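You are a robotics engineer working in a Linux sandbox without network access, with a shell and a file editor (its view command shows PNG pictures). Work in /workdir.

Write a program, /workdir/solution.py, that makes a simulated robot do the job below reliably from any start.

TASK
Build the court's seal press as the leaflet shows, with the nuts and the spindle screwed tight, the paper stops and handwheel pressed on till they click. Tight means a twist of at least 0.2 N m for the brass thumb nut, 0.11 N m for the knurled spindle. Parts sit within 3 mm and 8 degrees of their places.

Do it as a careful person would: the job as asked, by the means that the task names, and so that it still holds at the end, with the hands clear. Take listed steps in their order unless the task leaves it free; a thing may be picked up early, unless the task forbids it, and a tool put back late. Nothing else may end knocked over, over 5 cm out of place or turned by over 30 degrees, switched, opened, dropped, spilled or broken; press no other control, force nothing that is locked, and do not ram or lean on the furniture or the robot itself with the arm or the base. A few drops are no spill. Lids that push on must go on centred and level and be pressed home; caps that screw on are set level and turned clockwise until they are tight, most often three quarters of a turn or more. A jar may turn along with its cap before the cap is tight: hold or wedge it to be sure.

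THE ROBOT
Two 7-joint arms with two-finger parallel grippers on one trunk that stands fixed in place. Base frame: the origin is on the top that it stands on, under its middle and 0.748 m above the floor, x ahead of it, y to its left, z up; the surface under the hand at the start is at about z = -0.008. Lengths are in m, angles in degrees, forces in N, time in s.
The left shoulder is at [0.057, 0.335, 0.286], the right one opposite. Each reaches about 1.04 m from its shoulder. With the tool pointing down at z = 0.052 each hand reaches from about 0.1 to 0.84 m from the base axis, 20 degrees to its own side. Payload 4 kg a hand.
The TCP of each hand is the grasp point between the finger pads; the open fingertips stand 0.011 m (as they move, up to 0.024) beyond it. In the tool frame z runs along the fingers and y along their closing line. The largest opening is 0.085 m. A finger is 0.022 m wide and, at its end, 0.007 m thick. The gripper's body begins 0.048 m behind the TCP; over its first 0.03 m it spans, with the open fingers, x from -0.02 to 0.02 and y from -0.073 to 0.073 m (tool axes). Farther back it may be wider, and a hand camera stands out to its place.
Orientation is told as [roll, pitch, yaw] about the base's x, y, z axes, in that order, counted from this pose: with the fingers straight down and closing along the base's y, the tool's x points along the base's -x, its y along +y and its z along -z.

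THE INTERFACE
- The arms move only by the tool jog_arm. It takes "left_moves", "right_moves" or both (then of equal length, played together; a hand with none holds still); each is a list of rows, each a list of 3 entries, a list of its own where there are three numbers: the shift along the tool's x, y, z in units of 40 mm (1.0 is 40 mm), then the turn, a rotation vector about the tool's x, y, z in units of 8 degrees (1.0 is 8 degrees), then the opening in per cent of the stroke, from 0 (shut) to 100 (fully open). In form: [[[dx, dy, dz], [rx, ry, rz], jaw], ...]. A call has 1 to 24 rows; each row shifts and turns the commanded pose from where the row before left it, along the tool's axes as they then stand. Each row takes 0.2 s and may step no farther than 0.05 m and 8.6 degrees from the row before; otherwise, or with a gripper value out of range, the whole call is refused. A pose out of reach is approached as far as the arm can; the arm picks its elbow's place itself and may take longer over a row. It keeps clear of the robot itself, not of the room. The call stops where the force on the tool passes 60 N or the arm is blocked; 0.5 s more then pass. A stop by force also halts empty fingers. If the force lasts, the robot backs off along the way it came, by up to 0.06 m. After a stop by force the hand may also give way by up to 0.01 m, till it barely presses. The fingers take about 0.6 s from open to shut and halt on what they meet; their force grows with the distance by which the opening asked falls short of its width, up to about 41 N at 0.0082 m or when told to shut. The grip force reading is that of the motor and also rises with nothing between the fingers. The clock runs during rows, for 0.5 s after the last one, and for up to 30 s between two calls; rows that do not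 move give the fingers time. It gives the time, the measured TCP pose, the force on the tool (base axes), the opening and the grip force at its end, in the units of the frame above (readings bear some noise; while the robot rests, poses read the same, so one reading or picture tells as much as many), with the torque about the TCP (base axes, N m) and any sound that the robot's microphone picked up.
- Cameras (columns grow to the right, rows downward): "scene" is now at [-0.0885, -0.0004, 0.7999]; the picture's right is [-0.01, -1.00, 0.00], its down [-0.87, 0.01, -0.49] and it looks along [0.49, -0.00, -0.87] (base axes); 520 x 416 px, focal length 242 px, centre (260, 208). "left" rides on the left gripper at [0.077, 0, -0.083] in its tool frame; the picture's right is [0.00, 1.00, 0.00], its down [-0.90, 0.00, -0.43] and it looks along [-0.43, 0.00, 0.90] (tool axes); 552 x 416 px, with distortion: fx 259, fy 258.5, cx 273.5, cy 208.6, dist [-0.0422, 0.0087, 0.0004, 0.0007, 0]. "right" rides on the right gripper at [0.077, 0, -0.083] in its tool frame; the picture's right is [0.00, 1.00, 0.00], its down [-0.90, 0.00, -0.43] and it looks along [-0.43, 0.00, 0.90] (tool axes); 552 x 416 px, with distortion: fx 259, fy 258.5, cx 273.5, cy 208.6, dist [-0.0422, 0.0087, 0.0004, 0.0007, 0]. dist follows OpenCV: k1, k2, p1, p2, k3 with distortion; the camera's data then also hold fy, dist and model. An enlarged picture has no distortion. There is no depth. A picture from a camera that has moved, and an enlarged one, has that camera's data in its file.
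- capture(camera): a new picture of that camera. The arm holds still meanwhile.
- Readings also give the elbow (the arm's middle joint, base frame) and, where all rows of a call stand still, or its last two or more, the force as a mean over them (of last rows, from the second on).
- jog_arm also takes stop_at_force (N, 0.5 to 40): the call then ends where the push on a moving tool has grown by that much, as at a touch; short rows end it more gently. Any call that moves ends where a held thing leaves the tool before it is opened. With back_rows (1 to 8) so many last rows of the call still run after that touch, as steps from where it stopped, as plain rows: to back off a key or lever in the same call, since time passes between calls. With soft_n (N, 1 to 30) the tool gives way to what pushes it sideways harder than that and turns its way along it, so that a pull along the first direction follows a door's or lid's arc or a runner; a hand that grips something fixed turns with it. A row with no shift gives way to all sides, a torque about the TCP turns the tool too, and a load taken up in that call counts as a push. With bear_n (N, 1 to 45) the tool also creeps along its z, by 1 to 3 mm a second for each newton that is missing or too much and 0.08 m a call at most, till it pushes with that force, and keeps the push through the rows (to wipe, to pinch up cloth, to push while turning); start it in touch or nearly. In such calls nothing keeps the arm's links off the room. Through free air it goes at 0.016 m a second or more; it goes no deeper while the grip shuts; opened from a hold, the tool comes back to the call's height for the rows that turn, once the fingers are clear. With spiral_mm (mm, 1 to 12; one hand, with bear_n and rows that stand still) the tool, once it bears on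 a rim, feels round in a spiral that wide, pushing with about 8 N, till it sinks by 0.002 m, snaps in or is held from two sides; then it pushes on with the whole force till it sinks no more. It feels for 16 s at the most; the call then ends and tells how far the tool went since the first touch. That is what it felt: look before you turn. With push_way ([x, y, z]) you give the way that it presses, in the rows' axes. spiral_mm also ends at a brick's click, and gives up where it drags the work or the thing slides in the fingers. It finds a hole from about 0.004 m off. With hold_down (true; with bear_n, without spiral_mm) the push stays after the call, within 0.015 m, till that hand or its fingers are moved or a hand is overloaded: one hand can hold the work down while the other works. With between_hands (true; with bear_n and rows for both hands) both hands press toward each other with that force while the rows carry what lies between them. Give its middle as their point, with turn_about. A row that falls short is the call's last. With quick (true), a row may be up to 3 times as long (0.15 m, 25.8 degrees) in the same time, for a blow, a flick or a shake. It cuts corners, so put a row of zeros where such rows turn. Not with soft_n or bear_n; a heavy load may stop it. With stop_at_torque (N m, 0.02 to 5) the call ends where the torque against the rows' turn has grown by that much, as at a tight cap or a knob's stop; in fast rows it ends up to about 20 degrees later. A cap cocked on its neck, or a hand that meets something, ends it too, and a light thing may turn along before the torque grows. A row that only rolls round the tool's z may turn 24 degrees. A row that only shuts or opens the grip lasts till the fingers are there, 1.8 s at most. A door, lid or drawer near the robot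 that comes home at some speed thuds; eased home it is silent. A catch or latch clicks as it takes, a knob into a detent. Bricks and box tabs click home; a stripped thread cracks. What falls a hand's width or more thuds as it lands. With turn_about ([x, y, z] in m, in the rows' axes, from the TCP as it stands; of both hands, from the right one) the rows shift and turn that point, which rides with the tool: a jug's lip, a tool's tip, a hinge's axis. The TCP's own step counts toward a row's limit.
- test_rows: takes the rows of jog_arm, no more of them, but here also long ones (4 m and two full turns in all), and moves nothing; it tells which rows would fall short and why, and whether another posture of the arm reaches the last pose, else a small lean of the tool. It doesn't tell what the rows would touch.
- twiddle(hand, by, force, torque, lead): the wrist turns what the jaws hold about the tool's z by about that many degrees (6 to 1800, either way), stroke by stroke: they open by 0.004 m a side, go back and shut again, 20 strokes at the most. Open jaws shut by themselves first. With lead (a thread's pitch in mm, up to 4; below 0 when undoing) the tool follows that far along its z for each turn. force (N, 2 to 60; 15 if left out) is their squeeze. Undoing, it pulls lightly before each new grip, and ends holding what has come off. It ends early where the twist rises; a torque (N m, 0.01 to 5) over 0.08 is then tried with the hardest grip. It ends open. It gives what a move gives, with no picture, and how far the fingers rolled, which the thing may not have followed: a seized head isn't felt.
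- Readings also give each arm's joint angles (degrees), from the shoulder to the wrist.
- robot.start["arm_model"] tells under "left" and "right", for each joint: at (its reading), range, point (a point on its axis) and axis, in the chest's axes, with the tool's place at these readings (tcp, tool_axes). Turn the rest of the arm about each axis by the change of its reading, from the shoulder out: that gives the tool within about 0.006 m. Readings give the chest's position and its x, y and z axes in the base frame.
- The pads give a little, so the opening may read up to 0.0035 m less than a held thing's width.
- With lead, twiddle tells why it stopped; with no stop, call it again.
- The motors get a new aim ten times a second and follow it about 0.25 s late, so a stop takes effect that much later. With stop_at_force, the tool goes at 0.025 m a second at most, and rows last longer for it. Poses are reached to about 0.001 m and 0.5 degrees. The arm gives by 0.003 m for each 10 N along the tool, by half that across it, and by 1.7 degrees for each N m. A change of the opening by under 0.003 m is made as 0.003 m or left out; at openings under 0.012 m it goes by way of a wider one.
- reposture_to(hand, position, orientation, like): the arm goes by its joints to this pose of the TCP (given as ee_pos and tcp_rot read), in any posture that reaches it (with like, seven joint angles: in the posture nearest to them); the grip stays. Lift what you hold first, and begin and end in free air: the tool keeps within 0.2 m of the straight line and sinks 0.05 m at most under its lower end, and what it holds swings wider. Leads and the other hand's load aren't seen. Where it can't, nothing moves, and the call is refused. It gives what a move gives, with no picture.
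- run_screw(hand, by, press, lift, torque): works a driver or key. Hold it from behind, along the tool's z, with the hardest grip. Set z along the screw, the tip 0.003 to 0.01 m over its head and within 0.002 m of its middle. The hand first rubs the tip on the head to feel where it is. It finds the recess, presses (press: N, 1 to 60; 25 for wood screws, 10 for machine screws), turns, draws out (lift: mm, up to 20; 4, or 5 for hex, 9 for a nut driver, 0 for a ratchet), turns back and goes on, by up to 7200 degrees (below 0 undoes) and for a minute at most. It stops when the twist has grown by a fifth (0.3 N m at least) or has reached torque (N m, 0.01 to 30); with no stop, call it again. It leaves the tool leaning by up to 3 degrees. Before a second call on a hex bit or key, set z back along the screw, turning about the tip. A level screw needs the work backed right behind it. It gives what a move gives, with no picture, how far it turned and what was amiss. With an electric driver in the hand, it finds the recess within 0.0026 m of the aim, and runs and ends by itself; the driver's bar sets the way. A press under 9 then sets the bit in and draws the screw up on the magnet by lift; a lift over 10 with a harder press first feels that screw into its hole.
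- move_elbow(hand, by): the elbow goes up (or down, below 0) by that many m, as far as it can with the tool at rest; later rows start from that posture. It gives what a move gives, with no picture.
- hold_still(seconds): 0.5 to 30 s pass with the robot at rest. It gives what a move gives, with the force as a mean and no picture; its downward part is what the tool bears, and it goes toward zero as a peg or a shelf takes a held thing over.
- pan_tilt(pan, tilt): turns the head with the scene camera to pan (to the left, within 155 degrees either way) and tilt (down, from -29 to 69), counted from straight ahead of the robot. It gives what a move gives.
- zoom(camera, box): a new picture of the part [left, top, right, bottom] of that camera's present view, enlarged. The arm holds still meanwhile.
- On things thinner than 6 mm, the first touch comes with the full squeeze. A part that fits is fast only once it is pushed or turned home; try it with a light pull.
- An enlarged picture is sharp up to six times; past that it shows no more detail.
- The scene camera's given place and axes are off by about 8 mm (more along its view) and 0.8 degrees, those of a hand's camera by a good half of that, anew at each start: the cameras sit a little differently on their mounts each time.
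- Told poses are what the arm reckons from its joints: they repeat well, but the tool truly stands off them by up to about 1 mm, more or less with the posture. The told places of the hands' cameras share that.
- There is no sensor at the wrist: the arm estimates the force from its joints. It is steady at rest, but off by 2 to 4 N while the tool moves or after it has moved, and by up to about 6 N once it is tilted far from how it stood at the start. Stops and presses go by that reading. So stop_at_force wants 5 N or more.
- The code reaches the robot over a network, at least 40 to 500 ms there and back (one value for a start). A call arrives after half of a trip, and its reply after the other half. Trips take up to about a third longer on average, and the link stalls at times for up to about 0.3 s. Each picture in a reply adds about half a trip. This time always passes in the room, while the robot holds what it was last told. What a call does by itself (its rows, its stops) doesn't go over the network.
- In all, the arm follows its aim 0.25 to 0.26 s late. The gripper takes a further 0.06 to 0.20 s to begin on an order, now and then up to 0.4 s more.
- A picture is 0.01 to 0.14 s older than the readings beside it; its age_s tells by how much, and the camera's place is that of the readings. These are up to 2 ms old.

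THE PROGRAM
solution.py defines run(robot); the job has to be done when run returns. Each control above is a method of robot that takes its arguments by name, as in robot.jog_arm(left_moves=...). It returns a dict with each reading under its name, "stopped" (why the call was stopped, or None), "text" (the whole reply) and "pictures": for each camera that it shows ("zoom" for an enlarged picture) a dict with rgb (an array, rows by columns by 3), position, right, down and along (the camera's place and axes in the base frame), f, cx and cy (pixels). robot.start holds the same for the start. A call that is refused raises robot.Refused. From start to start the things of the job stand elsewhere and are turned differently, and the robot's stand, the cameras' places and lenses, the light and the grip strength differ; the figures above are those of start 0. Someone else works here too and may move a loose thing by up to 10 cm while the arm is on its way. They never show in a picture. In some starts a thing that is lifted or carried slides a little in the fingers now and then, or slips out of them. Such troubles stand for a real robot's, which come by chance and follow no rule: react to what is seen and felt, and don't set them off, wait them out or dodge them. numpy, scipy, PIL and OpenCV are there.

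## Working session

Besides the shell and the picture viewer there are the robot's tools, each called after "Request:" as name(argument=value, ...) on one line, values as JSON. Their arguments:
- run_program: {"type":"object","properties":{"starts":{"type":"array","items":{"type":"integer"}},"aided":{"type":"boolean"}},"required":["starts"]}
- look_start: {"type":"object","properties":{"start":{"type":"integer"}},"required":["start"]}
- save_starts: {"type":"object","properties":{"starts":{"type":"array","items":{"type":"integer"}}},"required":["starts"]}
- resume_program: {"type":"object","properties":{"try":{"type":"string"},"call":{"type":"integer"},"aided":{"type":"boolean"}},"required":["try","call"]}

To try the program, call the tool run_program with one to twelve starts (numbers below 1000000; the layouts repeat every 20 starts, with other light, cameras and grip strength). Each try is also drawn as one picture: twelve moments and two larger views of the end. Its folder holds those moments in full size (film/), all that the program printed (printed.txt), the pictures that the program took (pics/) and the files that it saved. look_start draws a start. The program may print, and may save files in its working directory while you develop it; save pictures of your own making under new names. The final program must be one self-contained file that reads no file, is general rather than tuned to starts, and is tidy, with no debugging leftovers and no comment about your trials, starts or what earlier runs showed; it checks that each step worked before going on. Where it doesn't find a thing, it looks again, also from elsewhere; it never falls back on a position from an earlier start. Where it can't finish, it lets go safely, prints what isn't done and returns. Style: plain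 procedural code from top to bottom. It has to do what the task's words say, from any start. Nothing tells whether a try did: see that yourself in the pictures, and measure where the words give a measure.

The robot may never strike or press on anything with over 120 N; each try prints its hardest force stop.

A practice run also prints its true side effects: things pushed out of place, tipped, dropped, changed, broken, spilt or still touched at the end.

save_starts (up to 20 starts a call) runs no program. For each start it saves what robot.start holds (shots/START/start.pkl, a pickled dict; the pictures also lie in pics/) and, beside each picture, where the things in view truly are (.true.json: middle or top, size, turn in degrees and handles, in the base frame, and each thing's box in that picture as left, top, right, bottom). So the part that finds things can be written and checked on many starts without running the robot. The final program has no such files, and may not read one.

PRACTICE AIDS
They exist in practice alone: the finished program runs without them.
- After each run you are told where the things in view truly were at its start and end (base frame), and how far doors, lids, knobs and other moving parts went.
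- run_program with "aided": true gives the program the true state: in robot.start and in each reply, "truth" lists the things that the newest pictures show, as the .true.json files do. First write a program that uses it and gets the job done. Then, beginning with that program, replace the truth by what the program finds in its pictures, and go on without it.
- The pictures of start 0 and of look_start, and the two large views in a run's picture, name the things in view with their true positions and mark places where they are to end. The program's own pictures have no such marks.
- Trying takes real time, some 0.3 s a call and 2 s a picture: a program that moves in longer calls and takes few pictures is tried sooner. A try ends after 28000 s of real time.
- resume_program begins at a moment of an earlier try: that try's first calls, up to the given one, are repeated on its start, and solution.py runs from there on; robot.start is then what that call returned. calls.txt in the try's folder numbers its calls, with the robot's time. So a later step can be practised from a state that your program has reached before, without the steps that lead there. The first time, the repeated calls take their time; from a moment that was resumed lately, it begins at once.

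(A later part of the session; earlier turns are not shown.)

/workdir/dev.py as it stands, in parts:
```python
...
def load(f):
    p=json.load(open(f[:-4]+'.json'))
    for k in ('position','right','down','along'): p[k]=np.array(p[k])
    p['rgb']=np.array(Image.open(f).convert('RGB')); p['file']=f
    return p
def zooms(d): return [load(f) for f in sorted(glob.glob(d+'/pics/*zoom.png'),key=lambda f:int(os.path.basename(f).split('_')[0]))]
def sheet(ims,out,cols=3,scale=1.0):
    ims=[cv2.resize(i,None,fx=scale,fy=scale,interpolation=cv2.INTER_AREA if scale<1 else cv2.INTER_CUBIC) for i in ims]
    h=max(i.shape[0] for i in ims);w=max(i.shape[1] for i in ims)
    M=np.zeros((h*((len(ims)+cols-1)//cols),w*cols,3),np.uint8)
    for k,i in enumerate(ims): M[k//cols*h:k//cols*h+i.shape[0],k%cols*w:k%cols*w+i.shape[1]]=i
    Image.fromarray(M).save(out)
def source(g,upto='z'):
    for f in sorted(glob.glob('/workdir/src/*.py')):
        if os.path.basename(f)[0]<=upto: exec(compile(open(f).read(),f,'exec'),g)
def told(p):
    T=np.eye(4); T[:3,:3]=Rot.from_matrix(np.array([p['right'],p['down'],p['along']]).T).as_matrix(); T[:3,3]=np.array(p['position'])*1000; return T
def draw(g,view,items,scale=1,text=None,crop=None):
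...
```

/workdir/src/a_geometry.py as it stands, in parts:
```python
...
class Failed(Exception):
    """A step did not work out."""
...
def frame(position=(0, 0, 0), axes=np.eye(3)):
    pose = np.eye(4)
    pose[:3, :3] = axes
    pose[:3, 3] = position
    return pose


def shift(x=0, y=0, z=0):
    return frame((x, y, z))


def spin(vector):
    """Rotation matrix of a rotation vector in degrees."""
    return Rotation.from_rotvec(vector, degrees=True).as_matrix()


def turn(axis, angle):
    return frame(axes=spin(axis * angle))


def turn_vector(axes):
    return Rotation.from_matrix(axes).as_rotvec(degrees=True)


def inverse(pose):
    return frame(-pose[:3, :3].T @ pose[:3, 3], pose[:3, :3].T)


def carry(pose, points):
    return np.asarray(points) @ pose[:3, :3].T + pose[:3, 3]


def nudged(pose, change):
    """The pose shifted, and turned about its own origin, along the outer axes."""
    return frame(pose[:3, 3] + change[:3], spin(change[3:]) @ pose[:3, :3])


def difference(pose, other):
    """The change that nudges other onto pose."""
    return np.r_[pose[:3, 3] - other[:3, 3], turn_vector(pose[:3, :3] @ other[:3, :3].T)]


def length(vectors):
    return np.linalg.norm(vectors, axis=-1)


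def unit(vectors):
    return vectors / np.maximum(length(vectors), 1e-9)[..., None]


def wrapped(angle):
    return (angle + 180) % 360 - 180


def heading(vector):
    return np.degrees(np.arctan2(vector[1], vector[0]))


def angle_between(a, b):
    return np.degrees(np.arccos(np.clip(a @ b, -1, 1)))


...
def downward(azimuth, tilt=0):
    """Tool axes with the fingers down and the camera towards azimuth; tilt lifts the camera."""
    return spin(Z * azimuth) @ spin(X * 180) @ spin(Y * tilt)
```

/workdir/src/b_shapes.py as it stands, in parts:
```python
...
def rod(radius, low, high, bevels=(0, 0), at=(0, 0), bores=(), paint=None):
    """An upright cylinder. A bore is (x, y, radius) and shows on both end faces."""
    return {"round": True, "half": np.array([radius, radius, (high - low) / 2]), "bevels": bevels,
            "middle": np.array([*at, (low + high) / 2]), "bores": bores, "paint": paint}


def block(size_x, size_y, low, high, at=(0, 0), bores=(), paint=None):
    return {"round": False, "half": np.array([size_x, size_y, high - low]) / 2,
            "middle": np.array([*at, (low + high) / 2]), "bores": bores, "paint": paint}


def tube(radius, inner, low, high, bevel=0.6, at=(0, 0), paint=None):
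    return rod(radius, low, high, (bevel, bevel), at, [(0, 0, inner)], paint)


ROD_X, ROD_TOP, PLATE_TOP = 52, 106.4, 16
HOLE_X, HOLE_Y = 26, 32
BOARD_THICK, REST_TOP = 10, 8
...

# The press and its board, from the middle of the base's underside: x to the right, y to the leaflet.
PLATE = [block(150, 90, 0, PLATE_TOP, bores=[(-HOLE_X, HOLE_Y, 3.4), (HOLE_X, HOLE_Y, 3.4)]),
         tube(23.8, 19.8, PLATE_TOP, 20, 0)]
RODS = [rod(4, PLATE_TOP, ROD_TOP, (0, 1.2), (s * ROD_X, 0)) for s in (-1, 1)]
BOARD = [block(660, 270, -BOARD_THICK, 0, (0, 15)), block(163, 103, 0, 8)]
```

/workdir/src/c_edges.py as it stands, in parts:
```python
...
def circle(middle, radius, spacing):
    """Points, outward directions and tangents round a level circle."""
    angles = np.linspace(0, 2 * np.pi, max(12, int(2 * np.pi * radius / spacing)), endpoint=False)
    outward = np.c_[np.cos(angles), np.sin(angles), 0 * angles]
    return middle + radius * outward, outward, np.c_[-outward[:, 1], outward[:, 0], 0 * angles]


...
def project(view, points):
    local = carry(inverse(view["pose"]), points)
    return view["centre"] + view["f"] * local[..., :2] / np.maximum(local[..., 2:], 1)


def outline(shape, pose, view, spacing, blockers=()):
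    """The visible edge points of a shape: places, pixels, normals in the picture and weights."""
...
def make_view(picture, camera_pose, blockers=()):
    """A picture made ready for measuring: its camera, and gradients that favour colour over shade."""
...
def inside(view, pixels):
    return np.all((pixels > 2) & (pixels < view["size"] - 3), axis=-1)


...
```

View /workdir/v/a.png

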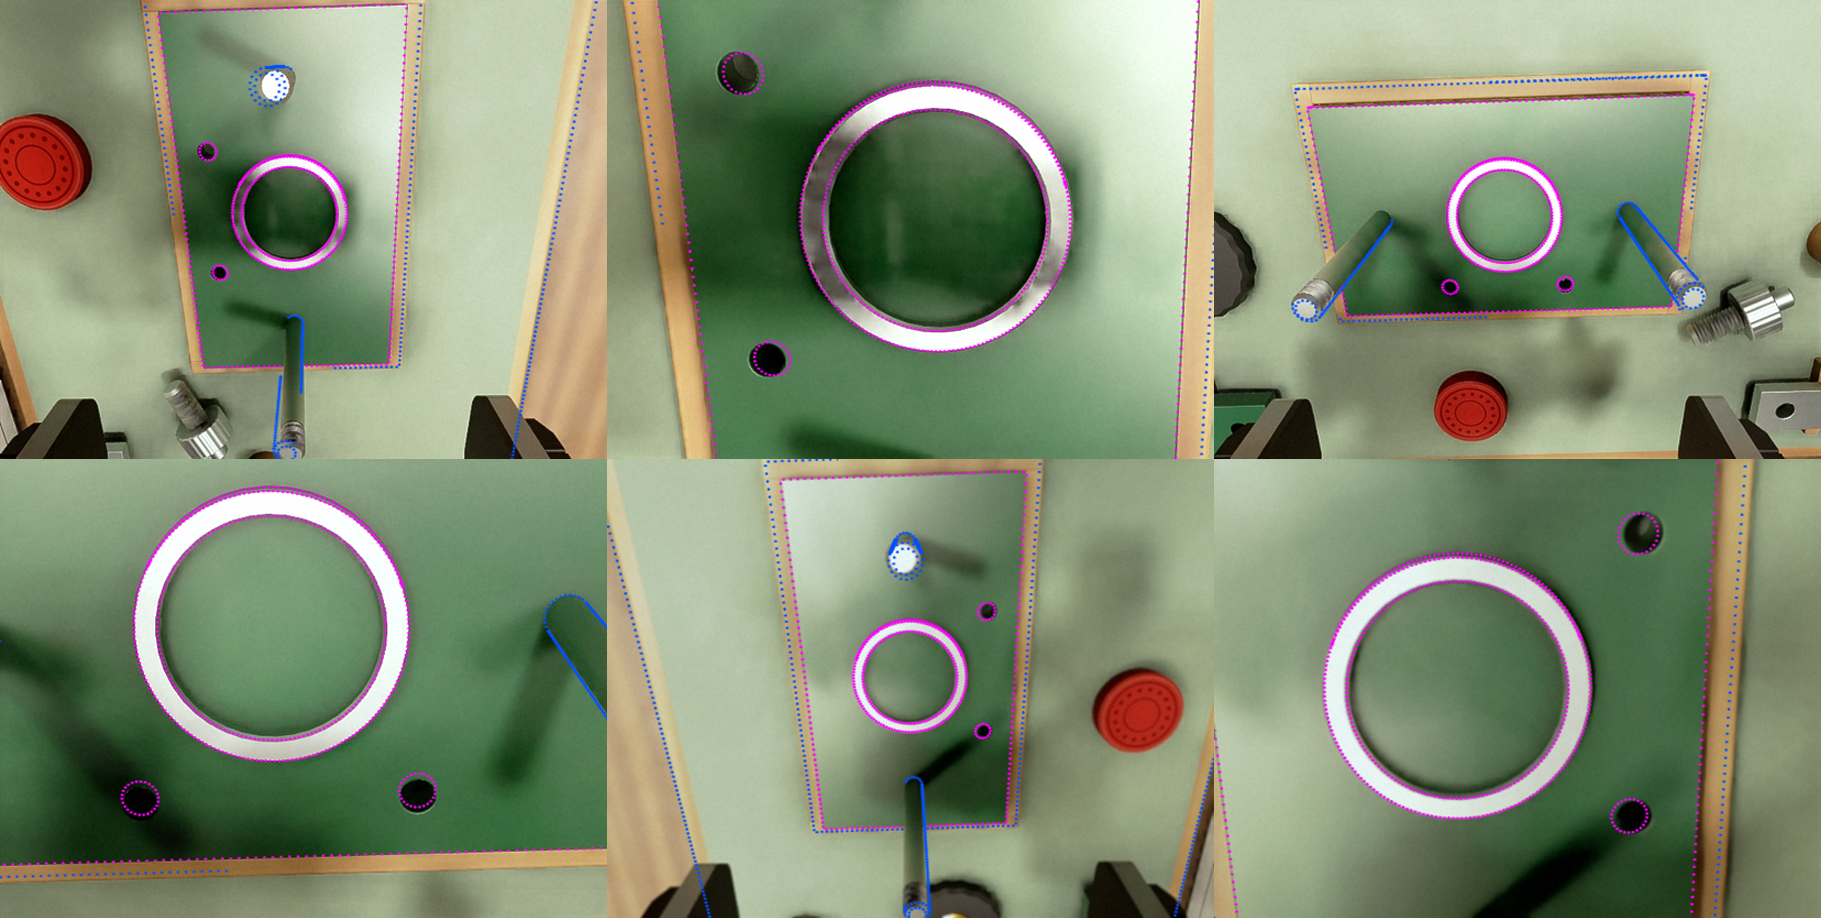

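```bash
cd /workdir && cat >> dev.py <<'EOF'
def tune(g,make,dims,free,cases,rounds=4,reach=0.6,verbose=True):
    """cases: list of dict(pose, views, slack). Joint linearised solve of dims and poses by finite differences."""
    for r in range(rounds):
        N=np.eye(len(free))*2.0; b=np.zeros(len(free)); sc=[]
        for c in cases:
            mk=(lambda d:make(d,c)) if make.__code__.co_argcount==2 else make
            sh=mk(dims)
            c['pose'],s,_=g['fit'](sh,c['pose'],c['views'],c['slack'],1.0 if r else c.get('reach',1.5),c.get('prior')); sc.append(s); T=c['pose']
            A=[];y=[];W=[]
            for v in c['views']:
                P,px,n,w=g['outline'](sh,T,v,0.8,v['blockers']); k=g['inside'](v,px); P,px,n,w=P[k],px[k],n[k],w[k]
                loc=g['carry'](g['inverse'](v['pose']),P); gr=loc[:,2:]/v['f']
                ways=np.c_[n,-np.sum(n*loc[:,:2],1)/loc[:,2]]@v['pose'][:3,:3].T
                J=np.c_[ways,np.radians(np.cross(P-T[:3,3],ways))]
                wd=np.maximum(reach*0.6**r,gr)
                off,pr=g['edge_profiles'](v,px,n,int(3*reach/gr.mean())+3); off=off*gr
                vo=pr*np.exp(-.5*(off/wd)**2); f=(vo**2*off).sum(1)/((vo**2).sum(1)+1e-12)
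                from scipy.spatial import cKDTree
                D=[]
                for nm in free:
                    dd=[]
                    for e in (0.05,-0.05):
                        d=dict(dims); d[nm]+=e
                        eye=g['carry'](g['inverse'](T),v['pose'][:3,3])
                        Q=g['carry'](T,np.concatenate([q[0] for so in mk(d) for q in g['solid_edges'](so,eye,0.05)]))
                        dd.append(np.sum((Q[cKDTree(Q).query(P)[1]]-P)*ways,1))
                    D.append((dd[0]-dd[1])/0.1)
                A.append(np.c_[np.array(D).T,J]); y.append(f); W.append(w*vo.max(1)/(3*wd[:,0])**2)
            A=np.vstack(A);y=np.concatenate(y);W=np.concatenate(W); m=len(free)
            H=A.T*W@A; h=A.T@(W*y); H[m:,m:]+=np.diag(1/np.maximum(np.array(c['slack'],float),1e-3)**2)
            K=H[:m,m:]@np.linalg.inv(H[m:,m:]); N+=H[:m,:m]-K@H[m:,:m]; b+=h[:m]-K@h[m:]
        d=np.linalg.solve(N,b)
        for nm,e in zip(free,d): dims[nm]+=e
        if verbose and r>=rounds-2: print(round(np.mean(sc),3),{k:round(float(dims[k]),2) for k in free})
    return dims
EOF
cat > exp/cal4.py <<'EOF'
import sys,time; sys.path.insert(0,'/workdir')
from dev import *
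source(globals(),'c')
P=zooms('runs/006_start3'); C=pickle.load(open('exp/cal3.pkl','rb'))
B=frame((276,26,1),spin(Z*-87.6)); cases=[]
def make(d):
    return [block(150,d['w'],0,16,bores=[(-d['hx'],d['hy'],d['hr']),(d['hx'],d['hy'],d['hr'])]),tube(d['ro'],d['ri'],16,d['rt'],0)]+[rod(d['rr'],16,d['top'],(0,d['bev']),(s*d['rx'],0)) for s in(-1,1)]+[block(d['fx'],d['fy'],0,d['fz'])]
dims=dict(w=90,hx=26,hy=32.7,hr=3.4,ro=23.8,ri=19.8,rt=20,rr=4,top=106.4,bev=1.2,rx=52,fx=165,fy=105,fz=8)
for h,pics in (('left',P[:24]),('right',P[38:62])):
    M=frame(C[h][:3]*1000+(Z*4.4 if h=='right' else 0),spin(np.degrees(C[h][3:6])))
    for i in range(0,24,2):
        vs=[make_view(p,told(p)@M) for p in pics[i:i+2]]
        cases.append(dict(pose=B,views=vs,slack=[5]*3+[3]*3,h=h,told=told(pics[i]),reach=2))
tune(globals(),make,dims,list(dims),cases,5)
out={}
for h in HANDS:
    cs=[c for c in cases if c['h']==h]
    def res(x):
        return np.concatenate([difference(c['told']@nudged(np.eye(4),x[:6])@inverse(c['views'][0]['pose'])@c['pose'],nudged(B,x[6:]))/([.3]*3+[.1]*3) for c in cs])
    s=least_squares(res,np.zeros(12)); print(h,s.x.round(2)); print((res(s.x).reshape(-1,6)*([.3]*3+[.1]*3)).round(2)); out[h]=nudged(np.eye(4),s.x[:6]); out[h+'B']=nudged(B,s.x[6:])
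pickle.dump(out,open('exp/mount3.pkl','wb'))
EOF
python3 exp/cal4.py
```

```text
0.728 {'w': 90.14, 'hx': 26.1, 'hy': 33.09, 'hr': 3.25, 'ro': 23.78, 'ri': 19.99, 'rt': 20.39, 'rr': 3.89, 'top': 106.74, 'bev': 0.9, 'rx': 52.23, 'fx': 167.57, 'fy': 107.13, 'fz': 6.73}
0.729 {'w': 90.15, 'hx': 26.11, 'hy': 33.1, 'hr': 3.26, 'ro': 23.77, 'ri': 20.0, 'rt': 20.42, 'rr': 3.89, 'top': 106.77, 'bev': 0.9, 'rx': 52.23, 'fx': 167.65, 'fy': 107.21, 'fz': 6.65}
left [ 2.53  1.12 -5.57  0.02  0.35  0.44  0.31 -0.15 -0.05  0.03  0.03 -0.88]
[[-0.11  0.13  0.07  0.01 -0.06 -0.01]
 [-0.1   0.07  0.08  0.01  0.06 -0.03]
 [-0.08 -0.06 -0.31 -0.01  0.06 -0.01]
 [-0.11 -0.34 -0.21  0.02 -0.04  0.  ]
 [ 0.07  0.12 -0.15  0.02  0.04  0.  ]
 [-0.07  0.09  0.13  0.04  0.01  0.04]
 [ 0.13  0.09  0.46 -0.03 -0.06  0.02]
 [ 0.04 -0.27  0.14 -0.04 -0.02  0.01]
 [-0.01  0.31 -0.13 -0.03  0.11 -0.  ]
 [ 0.03 -0.12 -0.19 -0.02  0.01 -0.01]
 [ 0.11 -0.11  0.29 -0.03 -0.04  0.01]
 [ 0.11  0.1  -0.19  0.08 -0.09 -0.03]]
right [-0.4  -0.98 -7.7  -0.51  0.2   0.35 -0.33 -0.03  0.23  0.01  0.08 -0.86]
[[ 0.06  0.16 -0.04 -0.13 -0.02 -0.01]
 [-0.1  -0.01  0.14 -0.01  0.02 -0.02]
 [-0.01 -0.03 -0.07 -0.01  0.1  -0.01]
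 [ 0.04 -0.13  0.21  0.03 -0.01  0.  ]
 [ 0.09 -0.12 -0.25  0.04  0.03 -0.01]
 [ 0.06  0.16  0.2   0.1   0.03  0.05]
 [ 0.07 -0.11  0.26  0.07 -0.1   0.03]
 [-0.17  0.02  0.26  0.02  0.    0.03]
 [ 0.01  0.21 -0.45  0.01  0.01  0.01]
 [-0.11 -0.08 -0.03  0.04  0.04 -0.02]
 [ 0.02 -0.09 -0.07  0.03 -0.07 -0.01]
 [ 0.04  0.02 -0.16 -0.19 -0.04 -0.03]]
```

```bash
cd /workdir && sed -i "s/block(150,d\['w'\]/block(149.35,d['w']/; s/^dims=dict.*/dims=dict(w=89.7,hx=26,hy=33,hr=3.25,ro=23.7,ri=19.9,rt=20.3,rr=3.9,top=106.4,bev=.9,rx=52,fx=167,fy=107,fz=6.4)/; s/print((res(s.x).reshape.*round(2));//" exp/cal4.py && python3 exp/cal4.py && cat > exp/cal5.py <<'EOF'
import sys,time; sys.path.insert(0,'/workdir')
from dev import *
source(globals(),'c')
L=pickle.load(open('runs/007_start3/log.pkl','rb')); M=pickle.load(open('exp/mount3.pkl','rb'))
Ms=[inverse(frame(e['pose'][0]*1000,e['pose'][1]))@told(e['pic']) for e in L if e['tag']=='own']
print(np.mean(Ms,0)); 
NOM=frame((77,0,-83),spin(Y*-25.5)@spin(Z*90)); print([difference(m,NOM).round(2) for m in Ms[::2]])
NOM=frame(np.mean(Ms,0)[:3,3],NOM[:3,:3])
def pad(d):
    t=d['t']/2
    return [block(d['w'],d['l']-d['r'],-t,t,(0,(d['l']+d['r'])/2))]+[rod(d['r'],-t,t,at=(s*(d['w']/2-d['r']),d['r'])) for s in(-1,1)]
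def tip(o): return np.sqrt(57.15**2-(o/2-5.5)**2)-32.65
dims=dict(t=6.6,w=22,l=37.5,r=5); cases=[]
for e in L:
    if e['tag']!='own': continue
    o=e['open']*1000; v=make_view(e['pic'],NOM@M[e['hand']])
    for s in(-1,1):
        T=frame((0,s*(o/2+3.3),tip(o)),spin(X*-90))
        cases.append(dict(pose=T,prior=T,views=[v],slack=[1,1,1,1,1,1],o=o,s=s,h=e['hand']))
tune(globals(),pad,dims,['t','w','l','r'],cases,4)
for c in cases: print(c['h'],round(c['o'],1),c['s'],difference(c['pose'],c['prior']).round(2))
sheet([draw(globals(),cases[i]['views'][0],[(pad(dims),cases[i]['pose']),(pad(dims),cases[i+1]['pose'])]) for i in (2,6,16)],'v/a.png',3,1.1)
EOF
python3 exp/cal5.py
```

```text
0.729 {'w': 89.75, 'hx': 25.99, 'hy': 32.97, 'hr': 3.23, 'ro': 23.66, 'ri': 19.91, 'rt': 20.4, 'rr': 3.87, 'top': 106.36, 'bev': 0.9, 'rx': 52.01, 'fx': 167.02, 'fy': 106.85, 'fz': 6.59}
0.729 {'w': 89.76, 'hx': 25.99, 'hy': 32.97, 'hr': 3.23, 'ro': 23.66, 'ri': 19.91, 'rt': 20.41, 'rr': 3.88, 'top': 106.37, 'bev': 0.9, 'rx': 52.0, 'fx': 167.02, 'fy': 106.84, 'fz': 6.6}
left [ 2.52  0.97 -4.59  0.03  0.35  0.44  0.31 -0.15 -0.04  0.03  0.04 -0.87]
right [-0.41 -1.11 -6.71 -0.49  0.2   0.35 -0.33 -0.03  0.25  0.01  0.08 -0.85]
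[[  0.0013  -0.9026  -0.4304  75.4794]
 [  1.       0.0011   0.0006   0.1576]
 [ -0.0001  -0.4304   0.9026 -83.2318]
 [  0.       0.       0.       1.    ]]
[array([-1.91,  0.57,  0.2 ,  0.01,  0.05, -0.08]), array([-1.83,  0.64,  0.2 ,  0.01,  0.04, -0.08]), array([-1.83,  0.64,  0.2 ,  0.01,  0.04, -0.08]), array([-1.21, -0.3 , -0.66, -0.02, -0.03, -0.06]), array([-1.14, -0.37, -0.66, -0.02, -0.03, -0.06]), array([-1.21, -0.3 , -0.66, -0.02, -0.03, -0.06])]
0.583 {'t': 6.53, 'w': 21.83, 'l': 37.45, 'r': 5.08}
0.585 {'t': 6.52, 'w': 21.8, 'l': 37.47, 'r': 5.12}
left 85.2 -1 [ 0.38 -0.77 -0.03 -0.11 -0.05 -0.  ]
left 85.2 1 [ 0.1  -0.59  0.33 -0.08 -0.14 -0.09]
left 59.2 -1 [ 0.34 -0.83 -0.01 -0.04 -0.07 -0.06]
left 59.2 1 [ 0.18 -0.65  0.14 -0.01 -0.08  0.05]
left 42.3 -1 [ 0.38 -0.79 -0.08 -0.05 -0.04 -0.11]
left 42.3 1 [ 0.28 -0.75  0.07 -0.   -0.03  0.04]
left 25.2 -1 [ 0.34 -0.86 -0.08 -0.07 -0.05 -0.12]
left 25.2 1 [ 0.2  -0.69  0.06  0.02 -0.02  0.08]
left 12.4 -1 [ 0.28 -0.76 -0.05 -0.11 -0.06 -0.13]
left 12.4 1 [ 0.29 -0.84 -0.04  0.06 -0.07 -0.02]
left 0.0 -1 [ 0.16 -0.27  0.    0.07 -0.01  1.83]
left 0.0 1 [-0.05 -1.53  0.35 -0.05  0.14 -0.16]
right 85.2 -1 [-0.25  0.31  0.43 -0.01 -0.14  0.5 ]
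right 85.2 1 [-0.08  0.33  0.3  -0.11 -0.25 -0.14]
right 60.4 -1 [-0.21  0.41  0.45  0.18 -0.24  0.32]
right 60.4 1 [-0.13  0.31  0.25 -0.03 -0.26  0.02]
right 42.3 -1 [-0.16  0.37  0.32  0.13 -0.15  0.19]
right 42.3 1 [-0.03  0.36  0.08  0.09 -0.17  0.07]
right 25.2 -1 [-0.13  0.36  0.22  0.01 -0.15  0.21]
right 25.2 1 [-0.04  0.45  0.04  0.14 -0.16  0.08]
right 13.3 -1 [-0.15  0.45  0.15 -0.1  -0.2   0.3 ]
right 13.3 1 [-0.11  0.39  0.02  0.23 -0.23  0.04]
right 0.0 -1 [-0.15  1.33  0.04 -0.04 -0.14  0.33]
right 0.0 1 [-0.25 -0.3   0.23  0.13 -0.06 -0.38]
```

View /workdir/v/a.png

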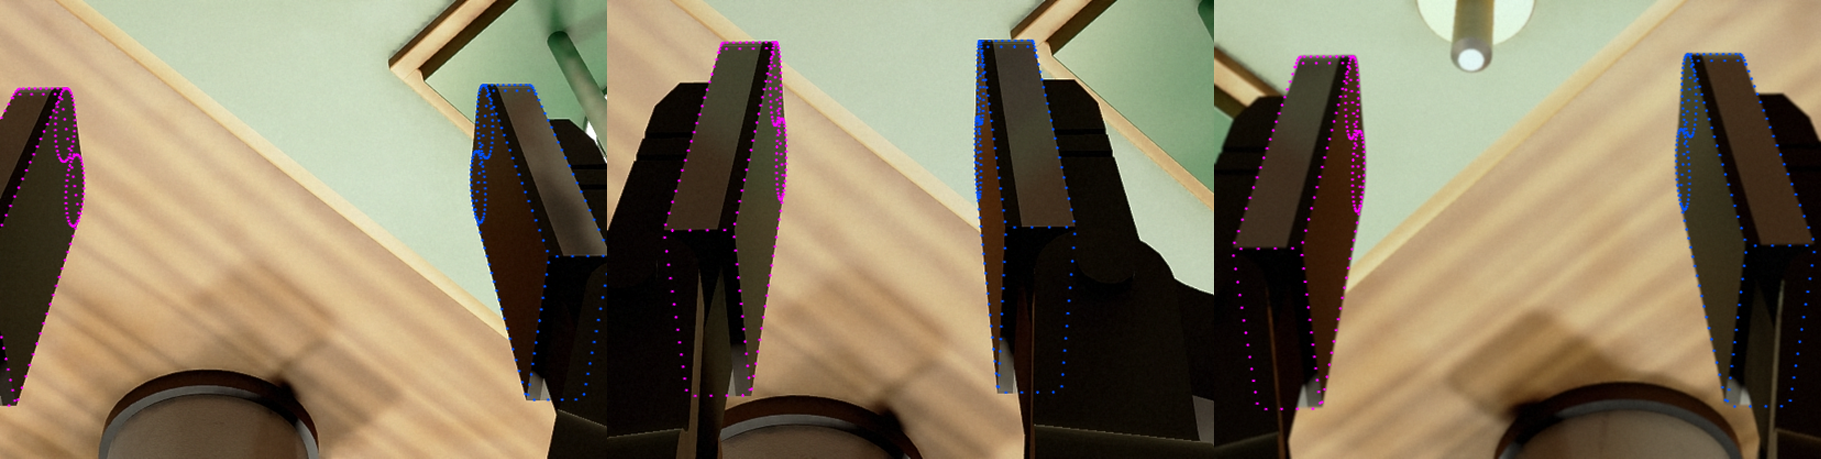

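```bash
cd /workdir && python3 - <<'EOF'
import re
s=open('src/b_shapes.py').read()
s=s.replace("HOLE_X, HOLE_Y = 26, 32","HOLE_X, HOLE_Y = 26, 33")
s=s[:s.index("# The press and its board")]+'''# The press and its board, from the middle of the base's underside: x to the right, y to the leaflet.
PLATE = [block(149.35, 89.75, 0, PLATE_TOP, bores=[(s * HOLE_X, HOLE_Y, 3.23) for s in (-1, 1)], paint="green"),
         tube(23.66, 19.9, PLATE_TOP, 20.4, 0), block(167, 106.9, 0, 6.6)]
RODS = [rod(3.9, PLATE_TOP, ROD_TOP, (0, 0.9), (s * ROD_X, 0)) for s in (-1, 1)]
BOARD = [block(660, 270, -BOARD_THICK, 0, (0, 15))]
MAT = [block(648, 258, 0, 0.2, (0, 15))]

STROKE = 85.2
PAD_WIDE, PAD_THICK, PAD_LONG = 21.8, 6.5, 37.5


def tip_reach(opening):
    """How far the fingertips stand beyond the TCP; they swing on links."""
    return np.sqrt(57.15 ** 2 - (opening / 2 - 5.5) ** 2) - 32.65


def pads(opening):
    """Both finger pads as the hand's camera sees them: a shape and its pose in the tool's frame."""
    shape = []
    for low in (opening / 2, -opening / 2 - PAD_THICK):
        shape.append(block(PAD_WIDE, PAD_LONG - 5, low, low + PAD_THICK, (0, (PAD_LONG + 5) / 2)))
        shape += [rod(5, low, low + PAD_THICK, at=(s * (PAD_WIDE / 2 - 5), 5)) for s in (-1, 1)]
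    return shape, frame(Z * tip_reach(opening), spin(X * -90))


'''
open('src/b_shapes.py','w').write(s)
EOF
cat > src/d_search.py <<'EOF'
# ---------------------------------------------------------------- searching a picture for a shape

def paint_match(rgb, mat_colour, paint):
    """How well each pixel suits a paint, 0 to 1, judged against the mat's colour in that camera."""
    level = np.log((rgb.astype(np.float32) + 6) / (mat_colour + 6)).astype(np.float32)
    light, red, yellow = level.mean(axis=-1), level[..., 0] - level[..., 1], level[..., 1] - level[..., 2]

    def ramp(values, none, full):
        return np.clip((values - none) / (full - none), 0, 1)

    if paint == "red":
        return ramp(red, 0.7, 1.1)
    if paint == "green":
        return ramp(red, -0.1, -0.35)
    if paint == "brass":
        return ramp(yellow - red, 0.05, 0.45) * ramp(red, 0.05, 0.2)
    if paint == "black":
        return ramp(light, -0.1, -0.7) * ramp(red, 0.55, 0.35) * ramp(red, -0.3, -0.1) * ramp(yellow, 0.45, 0.2)
    neutral = ramp(red - yellow, 0.02, 0.12) * ramp(red, 0.4, 0.25) * ramp(yellow, 0.08, -0.03)
    return neutral * ramp(light, -0.6, 0.05) if paint == "white" else neutral


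def paint_masks(shape, pose, view):
    """The pixels that each paint of a shape covers, as masks, and the corner where the masks begin."""
    hulls = []
    for solid in shape:
        if solid["round"]:
            rim = circle(np.zeros(3), solid["half"][0], 4)[0]
            corners = np.r_[rim + Z * solid["half"], rim - Z * solid["half"]]
        else:
            corners = np.array([(x, y, z) for x in (-1, 1) for y in (-1, 1) for z in (-1, 1)]) * solid["half"]
        hulls.append(cv2.convexHull(project(view, carry(pose, solid["middle"] + corners)).round().astype(np.int32)))
    every = np.concatenate(hulls)[:, 0]
    corner = np.maximum(every.min(axis=0) - 4, -view["size"])
    size = np.clip(every.max(axis=0) + 5 - corner, 1, 3 * view["size"])
    masks = {}
    for solid, hull in zip(shape, hulls):
        if solid["paint"]:
            for mask in masks.values():
                cv2.fillConvexPoly(mask, (hull - corner).astype(np.int32), 0)
            mask = masks.setdefault(solid["paint"], np.zeros(size[::-1], np.float32))
            cv2.fillConvexPoly(mask, (hull - corner).astype(np.int32), 1)
    return masks, corner, size


def paint_share(shape, pose, view):
    """The share of a shape's pixels that have its paint."""
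    masks, corner, _ = paint_masks(shape, pose, view)
    matches = [np.zeros(1)]
    for paint, mask in masks.items():
        pixels = np.argwhere(mask > 0)[::3, ::-1] + corner
        pixels = pixels[inside(view, pixels)]
        matches.append(paint_match(view["rgb"][pixels[:, 1], pixels[:, 0]], view["mat"], paint))
    return float(np.concatenate(matches).mean())


def plan_view(view, middle, half, grain):
    """A square of the picture, redrawn as if its camera looked straight down, with the edges' directions."""
    eye = view["pose"][:3, 3]
    f, size = (eye[2] - middle[2]) / grain, int(2 * half / grain)
    pose = frame(eye, spin(X * 180))
    centre = size / 2 - (middle - eye)[:2] * (1, -1) / grain
    lens, flat_lens = (np.array([[g, 0, c[0]], [0, g, c[1]], [0, 0, 1]]) for g, c in ((view["f"], view["centre"]), (f, centre)))
    warp = lens @ view["pose"][:3, :3].T @ pose[:3, :3] @ np.linalg.inv(flat_lens)
    smooth = cv2.GaussianBlur(view["rgb"], (0, 0), max(0.1, 0.35 * grain * view["f"] / length(middle - eye)))
    flags = cv2.INTER_LINEAR | cv2.WARP_INVERSE_MAP
    rgb = cv2.warpPerspective(smooth, warp, (size, size), flags=flags, borderMode=cv2.BORDER_REPLICATE)
    seen = cv2.warpPerspective(np.ones(smooth.shape[:2], np.float32), warp, (size, size), flags=flags)
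    flat = make_view({"rgb": rgb, "f": f, "cx": centre[0] + 0.5, "cy": centre[1] + 0.5}, pose)
    doubled = np.dstack([np.sum(flat["dx"] ** 2 - flat["dy"] ** 2, axis=2), np.sum(2 * flat["dx"] * flat["dy"], axis=2)])
    strength = np.sqrt(length(doubled))
    crest = np.maximum(strength - 0.7 * cv2.GaussianBlur(strength, (0, 0), 2.5) - 0.003, 0)
    flat["directions"] = cv2.GaussianBlur(unit(doubled) * (seen * crest / (crest + 0.02))[..., None], (0, 0), 0.8)
    flat["seen"] = seen
    return flat


def rough_matches(shape, attitudes, view, middle, half, grain):
    """The best few places in a square for each attitude, as (score, pose)."""
    extent = max(length(np.abs(solid["middle"]) + solid["half"]) for solid in shape)
    flat = plan_view(view, middle, half + 1.5 * extent + 6 * grain, grain)
    paints = {solid["paint"] for solid in shape if solid["paint"] and "mat" in view}
    painted = {paint: paint_match(flat["rgb"], view["mat"], paint) * flat["seen"] for paint in paints}
    steps, matches = int(half / grain), []
    for attitude in attitudes:
        pose = shift(*middle[:2]) @ attitude
        _, pixels, normals, weights = outline(shape, pose, flat, 1.5 * grain)
        masks, corner, size = paint_masks(shape, pose, flat)
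        low, high = corner - steps, corner + size + steps
        if low.min() < 0 or np.any(high > flat["size"]):
            continue
        window = np.s_[low[1]:high[1], low[0]:high[0]]
        pattern = np.zeros((size[1], size[0], 2), np.float32)
        spots = (pixels - corner).round().astype(int)
        doubled = np.c_[normals[:, 0] ** 2 - normals[:, 1] ** 2, 2 * normals[:, 0] * normals[:, 1]]
        np.add.at(pattern, (spots[:, 1], spots[:, 0]), doubled * (weights / weights.sum())[:, None])
        scores = cv2.matchTemplate(flat["directions"][window], pattern, cv2.TM_CCORR)
        if painted:
            share = sum(cv2.matchTemplate(painted[paint][window], masks[paint], cv2.TM_CCORR) for paint in painted)
            scores *= 0.25 + 0.75 * share / sum(mask.sum() for mask in masks.values())
        scale = (view["pose"][2, 3] - pose[2, 3]) / flat["f"]
        for _ in range(2):
            _, score, _, spot = cv2.minMaxLoc(scores)
            matches.append((score, shift((spot[0] - steps) * scale, (steps - spot[1]) * scale) @ pose))
            cv2.circle(scores, spot, int(10 / grain), 0, -1)
    return matches


EOF
cat > src/e_motion.py <<'EOF'
# ---------------------------------------------------------------- moving

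UPPER_ARM, FOREARM, WRIST_TO_TCP = 421, 314, 309.5
TOOL_ZERO = np.diag([-1.0, 1.0, -1.0])


def order(control, **arguments):
    """Calls a control of the robot and keeps its readings."""
    reply = getattr(state["robot"], control)(**arguments)
    state["reading"].update(reply)
    return reply


def measured(hand):
    axes = Rotation.from_euler("xyz", state["reading"][hand + "_tcp_rot"], degrees=True).as_matrix()
    return frame(1000 * np.array(state["reading"][hand + "_ee_pos"]), axes @ TOOL_ZERO)


def opening(hand):
    return 1000 * state["reading"][hand + "_opening"]


def force(hand):
    return np.array(state["reading"][hand + "_contact_force"])


def shoulder(hand):
    return np.array([60, 335 * SIDE[hand], 286])


def posture(hand, pose):
    """For an arm with its elbow up: the shoulder's distance to the wrist, the wrist's bend and its roll."""
    span = pose[:3, 3] - WRIST_TO_TCP * pose[:3, 2] - shoulder(hand)
    reach, along = length(span), unit(span)
    near = np.clip((UPPER_ARM ** 2 + reach ** 2 - FOREARM ** 2) / (2 * reach), -UPPER_ARM, UPPER_ARM)
    elbow = near * along + np.sqrt(UPPER_ARM ** 2 - near ** 2) * unit(Z - along[2] * along)
    forearm = pose[:3, :3].T @ unit(span - elbow)
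    return reach, angle_between(forearm, Z), heading(forearm)


def reachable(hand, pose):
    reach, bend, roll = posture(hand, pose)
    return 256 < reach < 712 and 9 < bend < 108 and abs(roll) < 162


def way_between(hand, start, end):
    """Poses along a straight way, turning the way round that the wrist's roll allows."""
    swing = np.cross(start[:3, 2], end[:3, 2])
    swing = unit(swing) * angle_between(start[:3, 2], end[:3, 2])
    twist = turn_vector((spin(swing) @ start[:3, :3]).T @ end[:3, :3])[2]
    if abs(twist) > 15 or length(end[:3, 3] - start[:3, 3]) > 100:
        roll = posture(hand, start)[2] - posture(hand, end)[2]
        twist = roll + wrapped(twist - roll)
    count = int(np.hypot(length(swing), twist) / 60) + 1
    return [frame(start[:3, 3] + share * (end[:3, 3] - start[:3, 3]),
                  spin(share * swing) @ start[:3, :3] @ spin(Z * share * twist))
            for share in np.arange(1, count + 1) / count]


def rows_through(hand, poses, step):
    """Rows of at most step mm from the present aim through the poses."""
    rows, here = [], state[hand]["aim"]
    for pose in poses:
        change = difference(pose, here)
        count = max(1, int(np.ceil(max(length(change[:3]) / step, length(change[3:]) / 8.4))))
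        for _ in range(count):
            local = here[:3, :3].T @ change.reshape(2, 3).T / count
            rows.append([(local[:, 0] / 40).tolist(), (local[:, 1] / 8).tolist(), state[hand]["jaw"]])
            here = nudged(here, change / count)
    return rows


def resting_rows(hand, count):
    return [[[0, 0, 0], [0, 0, 0], state[hand]["jaw"]]] * count


def forget_aim(hand):
    state[hand].update(aim=measured(hand), samples=1)


def trim_aim(hand):
    """The arm scatters round its aim, so the reckoned aim is drawn only gently towards each reading."""
    arm = state[hand]
    error = difference(measured(hand), arm["aim"])
    arm["samples"] = min(arm["samples"] + 1, 4)
    arm["aim"] = nudged(arm["aim"], error / arm["samples"])


def go(hand, *poses, step=45, free=True, **options):
    """Moves through the poses and gives the last reply. In free air, a move that falls short fails."""
    way = [state[hand]["aim"]]
    for pose in poses:
        way += way_between(hand, way[-1], pose)
    rows = rows_through(hand, way[1:], step) + resting_rows(hand, 2 * free)
    for first in range(0, len(rows), 24):
        reply = order("jog_arm", **{hand + "_moves": rows[first:first + 24]}, **options)
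        if reply["stopped"]:
            break
    state[hand]["aim"] = way[-1]
    error = difference(measured(hand), way[-1])
    if reply["stopped"] or (free and (length(error[:3]) > 3 or length(error[3:]) > 2)):
        forget_aim(hand)
        if free and (reply["stopped"] or length(error[:3]) > 8 or length(error[3:]) > 4):
            raise Failed(f"the {hand} hand fell short: {reply['stopped'] or 'out of reach'}")
    elif free:
        trim_aim(hand)
    return reply


def set_jaws(hand, width):
    state[hand]["jaw"] = float(np.clip(100 * width / STROKE, 0, 100))
    order("jog_arm", **{hand + "_moves": resting_rows(hand, 1)})


def parking(hand):
    return frame((300, 540 * SIDE[hand], 300), downward(-45 * SIDE[hand]))


def unwind(hand):
    """Brings the arm by its joints into its usual posture, elbow up, at its parking place."""
    pose = parking(hand)
    order("reposture_to", hand=hand, position=(pose[:3, 3] / 1000).tolist(), like=[-41, 4, 0, 105, 0, 71, 86],
          orientation=Rotation.from_matrix(pose[:3, :3] @ TOOL_ZERO).as_euler("xyz", degrees=True).tolist())
    order("jog_arm", **{hand + "_moves": resting_rows(hand, 1)})
    forget_aim(hand)


EOF
cat > src/f_cameras.py <<'EOF'
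# ---------------------------------------------------------------- cameras

def told_pose(picture):
    axes = Rotation.from_matrix(np.array([picture["right"], picture["down"], picture["along"]]).T).as_matrix()
    return frame(1000 * np.array(picture["position"]), axes)


def enlarged(camera, camera_pose, point, radius):
    """An enlarged picture that shows at least radius round a point, where the camera's field allows."""
    whole = state["robot"].start["pictures"][camera]
    size = np.array(whole["rgb"].shape[1::-1])
    local = carry(inverse(camera_pose), point)
    half = size / 2 * np.clip(2 * whole["f"] * radius / local[2] / size[1], 1 / 6, 0.99)
    middle = np.clip((whole["cx"], whole["cy"]) + whole["f"] * local[:2] / local[2], half, size - half)
    return order("zoom", camera=camera, box=np.r_[middle - half, middle + half].tolist())["pictures"]["zoom"]


def hand_view(hand, point, radius):
    """A hand camera's view of a point; it also holds the tool's pose at that moment."""
    arm = state[hand]
    picture = enlarged(hand, measured(hand) @ arm["mount"], point, radius)
    tool = told_pose(picture) @ inverse(arm["told mount"])
    fingers = [block(23, 15, -40, tip_reach(opening(hand)) - 6, (0, s * (opening(hand) / 2 + 7.2))) for s in (-1, 1)]
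    shape, pose = pads(opening(hand))
    view = make_view(picture, tool @ arm["mount"], [(fingers, tool), (shape, tool @ pose)])
    view["tool"] = tool
    if "mat" in arm:
        view["mat"] = arm["mat"]
    return view


def scene_view(point, radius):
    head = state["scene"]
    view = make_view(enlarged("scene", head["pose"], point, radius), head["pose"])
    if "mat" in head:
        view["mat"] = head["mat"]
    return view


def mat_colour(views, press):
    """The colour of the well lit mat round the press."""
    spots = [(x, y, 0) for x in range(-110, 111, 5) for y in range(-90, 91, 5) if abs(x) > 92 or abs(y) > 62]
    colours = []
    for view in views:
        pixels = project(view, carry(press, spots)).astype(int)
        pixels = pixels[inside(view, pixels)]
        colours.append(view["rgb"][pixels[:, 1], pixels[:, 0]])
    colours = np.concatenate(colours).astype(float)
    return np.median(colours[colours[:, 1] >= np.percentile(colours[:, 1], 30)], axis=0)


def best_fit(shape, attitudes, view, middle, half, grain, slack):
    """The best fitting pose of a large, plain shape, with its support and covariance."""
    matches = sorted(rough_matches(shape, attitudes, view, middle, half, grain), key=lambda match: -match[0])
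    return max((fit(shape, pose, [view], slack, 2 * grain) for _, pose in matches[:4]), key=lambda result: result[1])


def find_board():
    """Finds the board with the head's camera; its error is taken out once the hands have seen the press."""
    state["scene"] = {"pose": told_pose(order("capture", camera="scene")["pictures"]["scene"])}
    middle = np.array([320.0, 0, 0])
    view = scene_view(middle, 420)
    attitudes = [turn(Z, yaw) for yaw in range(-115, -64)]
    pose, support, _ = best_fit(BOARD + MAT + PLATE, attitudes, view, middle, 180, 3, [30, 30, 15, 1, 1, 3])
    if support < 0.3:
        raise Failed("the board is not in sight")
    state["scene"].update(mat=mat_colour([view], pose), press=pose)
    state["press"] = frame(pose[:3, 3], spin(Z * heading(pose[:3, 0])))


def calibrate(hand):
    """Works out where the hand's camera sits and where the press stands, from views of it and of the fingers."""
    arm, press = state[hand], state["press"]
    towards_robot = heading(-press[:3, 1])
    sights, views = [], []
    for azimuth, tilt, height, width in ((30, 0, 190, 50), (0, 0, 145, 22), (0, 25, 155, 85), (90, 0, 150, 85),
                                         (150, 0, 150, 85), (210, 0, 150, 85), (270, 0, 150, 85)):
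        axes = downward(towards_robot + azimuth * SIDE[hand], tilt)
        pose = frame(press[:3, 3] - height * axes[:, 2], axes)
        if not reachable(hand, pose):
            continue
        arm["jaw"] = 100 * width / STROKE
        go(hand, pose)
        if width < 85:
            view = hand_view(hand, carry(pose, Z * 8), 34)
            view["blockers"] = []
            shape, place = pads(opening(hand))
            starts = [shift(x, y) for x in (-4, 0, 4) for y in (-6, -3, 0, 3, 6)] if not sights else [shift()]
            seen, support, spread = max((fit(shape, view["tool"] @ start @ place, [view], [6, 6, 6, 1, 1, 1], 3)
                                         for start in starts), key=lambda result: result[1])
            print(hand, "pads", round(support, 2), difference(inverse(view["tool"]) @ seen, place).round(2))  #DBG
            if support > 0.3:
                sights.append((view, seen, spread + np.diag([0.1] * 3 + [0.2] * 3) ** 2, place))
                arm["mount"] = shift(*difference(place, inverse(view["tool"]) @ seen)[:3]) @ arm["mount"]
        view = hand_view(hand, carry(press, Z * 35), 85 if views else 120)
        attitudes = [shift(z=press[2, 3] + rise) @ turn(Z, heading(press[:3, 0]) + yaw)
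                     for rise in ((0,) if views else (-24, -12, 0, 12, 24)) for yaw in (-2, 0, 2)]
        seen, support, spread = best_fit(PLATE, attitudes, view, press[:3, 3], 20 if views else 60, 1.2, [20] * 3 + [1, 1, 3])
        seen, support, spread = fit(PLATE + RODS, seen, [view], [5] * 3 + [2] * 3, 1.5)
        print(hand, "press", round(support, 2), difference(seen, press).round(2))  #DBG
        if support > 0.4:
            sights.append((view, seen, spread + np.diag([0.25] * 3 + [0.06] * 3) ** 2, None))
            views.append(view)
            press = frame(seen[:3, 3], spin(Z * heading(seen[:3, 0])))
    if len(views) < 3:
        raise Failed(f"the {hand} camera does not make out the press")

    def misfits(change):
        mount, errors = nudged(arm["mount"], change[:6]), [change[9:11] / 0.05]
        for view, seen, spread, place in sights:
            expected = nudged(press, change[6:]) if place is None else view["tool"] @ place
            error = difference(view["tool"] @ mount @ inverse(view["pose"]) @ seen, expected)
            errors.append(np.linalg.solve(np.linalg.cholesky(spread), error))
        return np.concatenate(errors)

    change = least_squares(misfits, np.zeros(12), loss="soft_l1").x
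    arm["mount"], state["press"] = nudged(arm["mount"], change[:6]), nudged(press, change[6:] * (1, 1, 1, 0, 0, 1))
    arm["level"], arm["mat"] = state["press"][2, 3], mat_colour(views, state["press"])
    print(hand, "mount", difference(arm["mount"], arm["told mount"]).round(2), "press", state["press"][:3, 3].round(2), round(heading(state["press"][:3, 0]), 2), "worst", np.abs(misfits(change)).max().round(1), arm["mat"])  #DBG


def survey():
    """Pictures of the whole board and its surroundings from the head's camera, set right by the board itself."""
    head = state["scene"]
    seen = head.pop("press", state["press"])
    views = [scene_view(carry(seen, (x, y, 0)), 130) for x in (-280, 0, 280) for y in (-85, 115)]
    seen, support, _ = fit(BOARD + MAT + PLATE + RODS, seen, views, [10, 10, 10, 1, 1, 1], 2)
    correction = state["press"] @ inverse(seen)
    print("survey", round(support, 2), difference(state["press"], seen).round(2))  #DBG
    head["pose"] = correction @ head["pose"]
    for view in views:
        view["pose"] = head["pose"]
    return views


def get_ready(robot):
    state.clear()
    state.update(robot=robot, reading=dict(robot.start))
    for hand in HANDS:
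        mount = inverse(measured(hand)) @ told_pose(robot.start["pictures"][hand])
        state[hand] = {"mount": mount, "told mount": mount, "jaw": 100.0}
        forget_aim(hand)
    for hand in HANDS:
        here = measured(hand)
        go(hand, frame((min(here[0, 3], 380), here[1, 3], max(here[2, 3], 350)), here[:3, :3]), free=False)
        unwind(hand)
    find_board()
    for hand in HANDS:
        calibrate(hand)
        go(hand, shift(z=60) @ state[hand]["aim"], parking(hand))


EOF
cat > exp/e6.py <<'EOF'
import pickle,time
np.set_printoptions(precision=3,suppress=True,linewidth=200)
_out=open('out.txt','w')
def print(*a):
    _out.write(' '.join(map(str,a))+'\n'); _out.flush()
def slim(v): return {k:x for k,x in v.items() if k not in('dx','dy')}
def run(robot):
    t=time.time(); truth={}
    global order
    o0=order
    def order(c,**k):
        r=o0(c,**k)
        if c=='zoom' and k['camera']=='scene':
            tr=r.get('truth') or []
            for th in (tr['things'] if isinstance(tr,dict) else tr): truth[th['name'],tuple(th['centre'])]=th
        return r
    get_ready(robot)
    views=survey()
    pickle.dump(dict(views=[slim(v) for v in views],state={k:v for k,v in state.items() if k not in('robot','reading')},truth=list(truth.values())),open('survey.pkl','wb'))
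    print('real',time.time()-t, state['reading']['left_joint angles'],state['reading']['right_joint angles'])
EOF
cat src/*.py exp/e6.py > solution.py
```

```text
(no output)
```

Request:
run_program(starts=[6,8], aided=true)

```text
start 6: the program ran to its end; ended at 73 s after 48 calls; force stops 0; side effects: none; picture: runs/009_start6/film.png
truly, at the start (base frame, m): red counter die middle [0.408, 0.117, 0.009], turned 162.0 degrees; brass seal die middle [0.235, -0.161, 0.025], turned -75.0 degrees; steel guide bar middle [0.404, 0.219, 0.015], turned -92.0 degrees; green bridge middle [0.401, -0.162, 0.018], turned -92.0 degrees; long black pillar middle [0.333, 0.27, 0.021], turned 6.0 degrees; short brass pillar middle [0.278, 0.15, 0.015], turned -107.0 degrees; long black pillar middle [0.195, -0.282, 0.021], turned 29.0 degrees; short brass pillar middle [0.219, -0.245, 0.015], turned -92.0 degrees; brass thumb nut middle [0.283, 0.302, 0.01], turned -137.0 degrees; white paper stop middle [0.424, 0.321, 0.009], turned -123.0 degrees; brass thumb nut middle [0.341, -0.287, 0.01], turned 69.0 degrees; knurled spindle middle [0.233, 0.214, 0.016], turned 123.0 degrees; black handwheel middle [0.307, -0.157, 0.01], turned -101.0 degrees; seal press leaflet middle [0.548, 0.024, 0.125], turned -92.0 degrees; seal press base middle [0.293, 0.032, 0.056], turned -92.0 degrees; seal press board middle [0.308, 0.032, 0.011], turned -92.0 degrees
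truly, at the end (base frame, m): red counter die middle [0.408, 0.117, 0.009], turned 162.0 degrees; brass seal die middle [0.235, -0.161, 0.025], turned -75.0 degrees; steel guide bar middle [0.404, 0.219, 0.015], turned -92.0 degrees; green bridge middle [0.401, -0.162, 0.018], turned -92.0 degrees; long black pillar middle [0.333, 0.27, 0.021], turned 6.0 degrees; short brass pillar middle [0.278, 0.15, 0.015], turned -107.0 degrees; long black pillar middle [0.195, -0.282, 0.021], turned 29.0 degrees; short brass pillar middle [0.219, -0.245, 0.015], turned -92.0 degrees; brass thumb nut middle [0.283, 0.302, 0.01], turned -137.0 degrees; white paper stop middle [0.424, 0.321, 0.009], turned -123.0 degrees; brass thumb nut middle [0.341, -0.287, 0.01], turned 69.0 degrees; white paper stop middle [0.228, -0.323, -0.001], turned 92.0 degrees; knurled spindle middle [0.233, 0.214, 0.016], turned 123.0 degrees; black handwheel middle [0.307, -0.157, 0.01], turned -101.0 degrees

start 8: the program ran to its end; ended at 68 s after 48 calls; force stops 0; side effects: none; picture: runs/009_start8/film.png
truly, at the start (base frame, m): red counter die middle [0.217, 0.164, 0.009], turned 112.0 degrees; brass seal die middle [0.172, -0.156, 0.025], turned 76.0 degrees; steel guide bar middle [0.357, 0.181, 0.015], turned -90.0 degrees; green bridge middle [0.357, -0.199, 0.018], turned -90.0 degrees; long black pillar middle [0.295, 0.264, 0.021], turned 118.0 degrees; short brass pillar middle [0.356, 0.071, 0.015], turned -171.0 degrees; long black pillar middle [0.303, -0.241, 0.021], turned -69.0 degrees; brass thumb nut middle [0.237, 0.271, 0.01], turned 57.0 degrees; white paper stop middle [0.331, 0.273, 0.009], turned -31.0 degrees; brass thumb nut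 middle [0.194, -0.269, 0.01], turned 4.0 degrees; knurled spindle middle [0.304, 0.174, 0.016], turned 140.0 degrees; black handwheel middle [0.272, -0.154, 0.011], turned -90.0 degrees; seal press leaflet middle [0.507, -0.009, 0.126], turned -90.0 degrees; seal press base middle [0.252, -0.009, 0.056], turned -90.0 degrees; seal press board middle [0.267, -0.009, 0.011], turned -90.0 degrees
truly, at the end (base frame, m): red counter die middle [0.217, 0.164, 0.009], turned 112.0 degrees; brass seal die middle [0.172, -0.156, 0.025], turned 76.0 degrees; steel guide bar middle [0.357, 0.181, 0.015], turned -90.0 degrees; green bridge middle [0.357, -0.199, 0.018], turned -90.0 degrees; long black pillar middle [0.295, 0.264, 0.021], turned 118.0 degrees; short brass pillar middle [0.356, 0.071, 0.015], turned -171.0 degrees; long black pillar middle [0.303, -0.241, 0.021], turned -69.0 degrees; short brass pillar middle [0.254, -0.249, 0.015], turned 147.0 degrees; brass thumb nut middle [0.237, 0.271, 0.01], turned 57.0 degrees; white paper stop middle [0.331, 0.273, 0.009], turned -31.0 degrees; brass thumb nut middle [0.194, -0.269, 0.01], turned 4.0 degrees; white paper stop middle [0.189, -0.306, 0.009], turned -63.0 degrees; knurled spindle middle [0.304, 0.174, 0.016], turned 140.0 degrees; black handwheel middle [0.272, -0.154, 0.011], turned -90.0 degrees
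```

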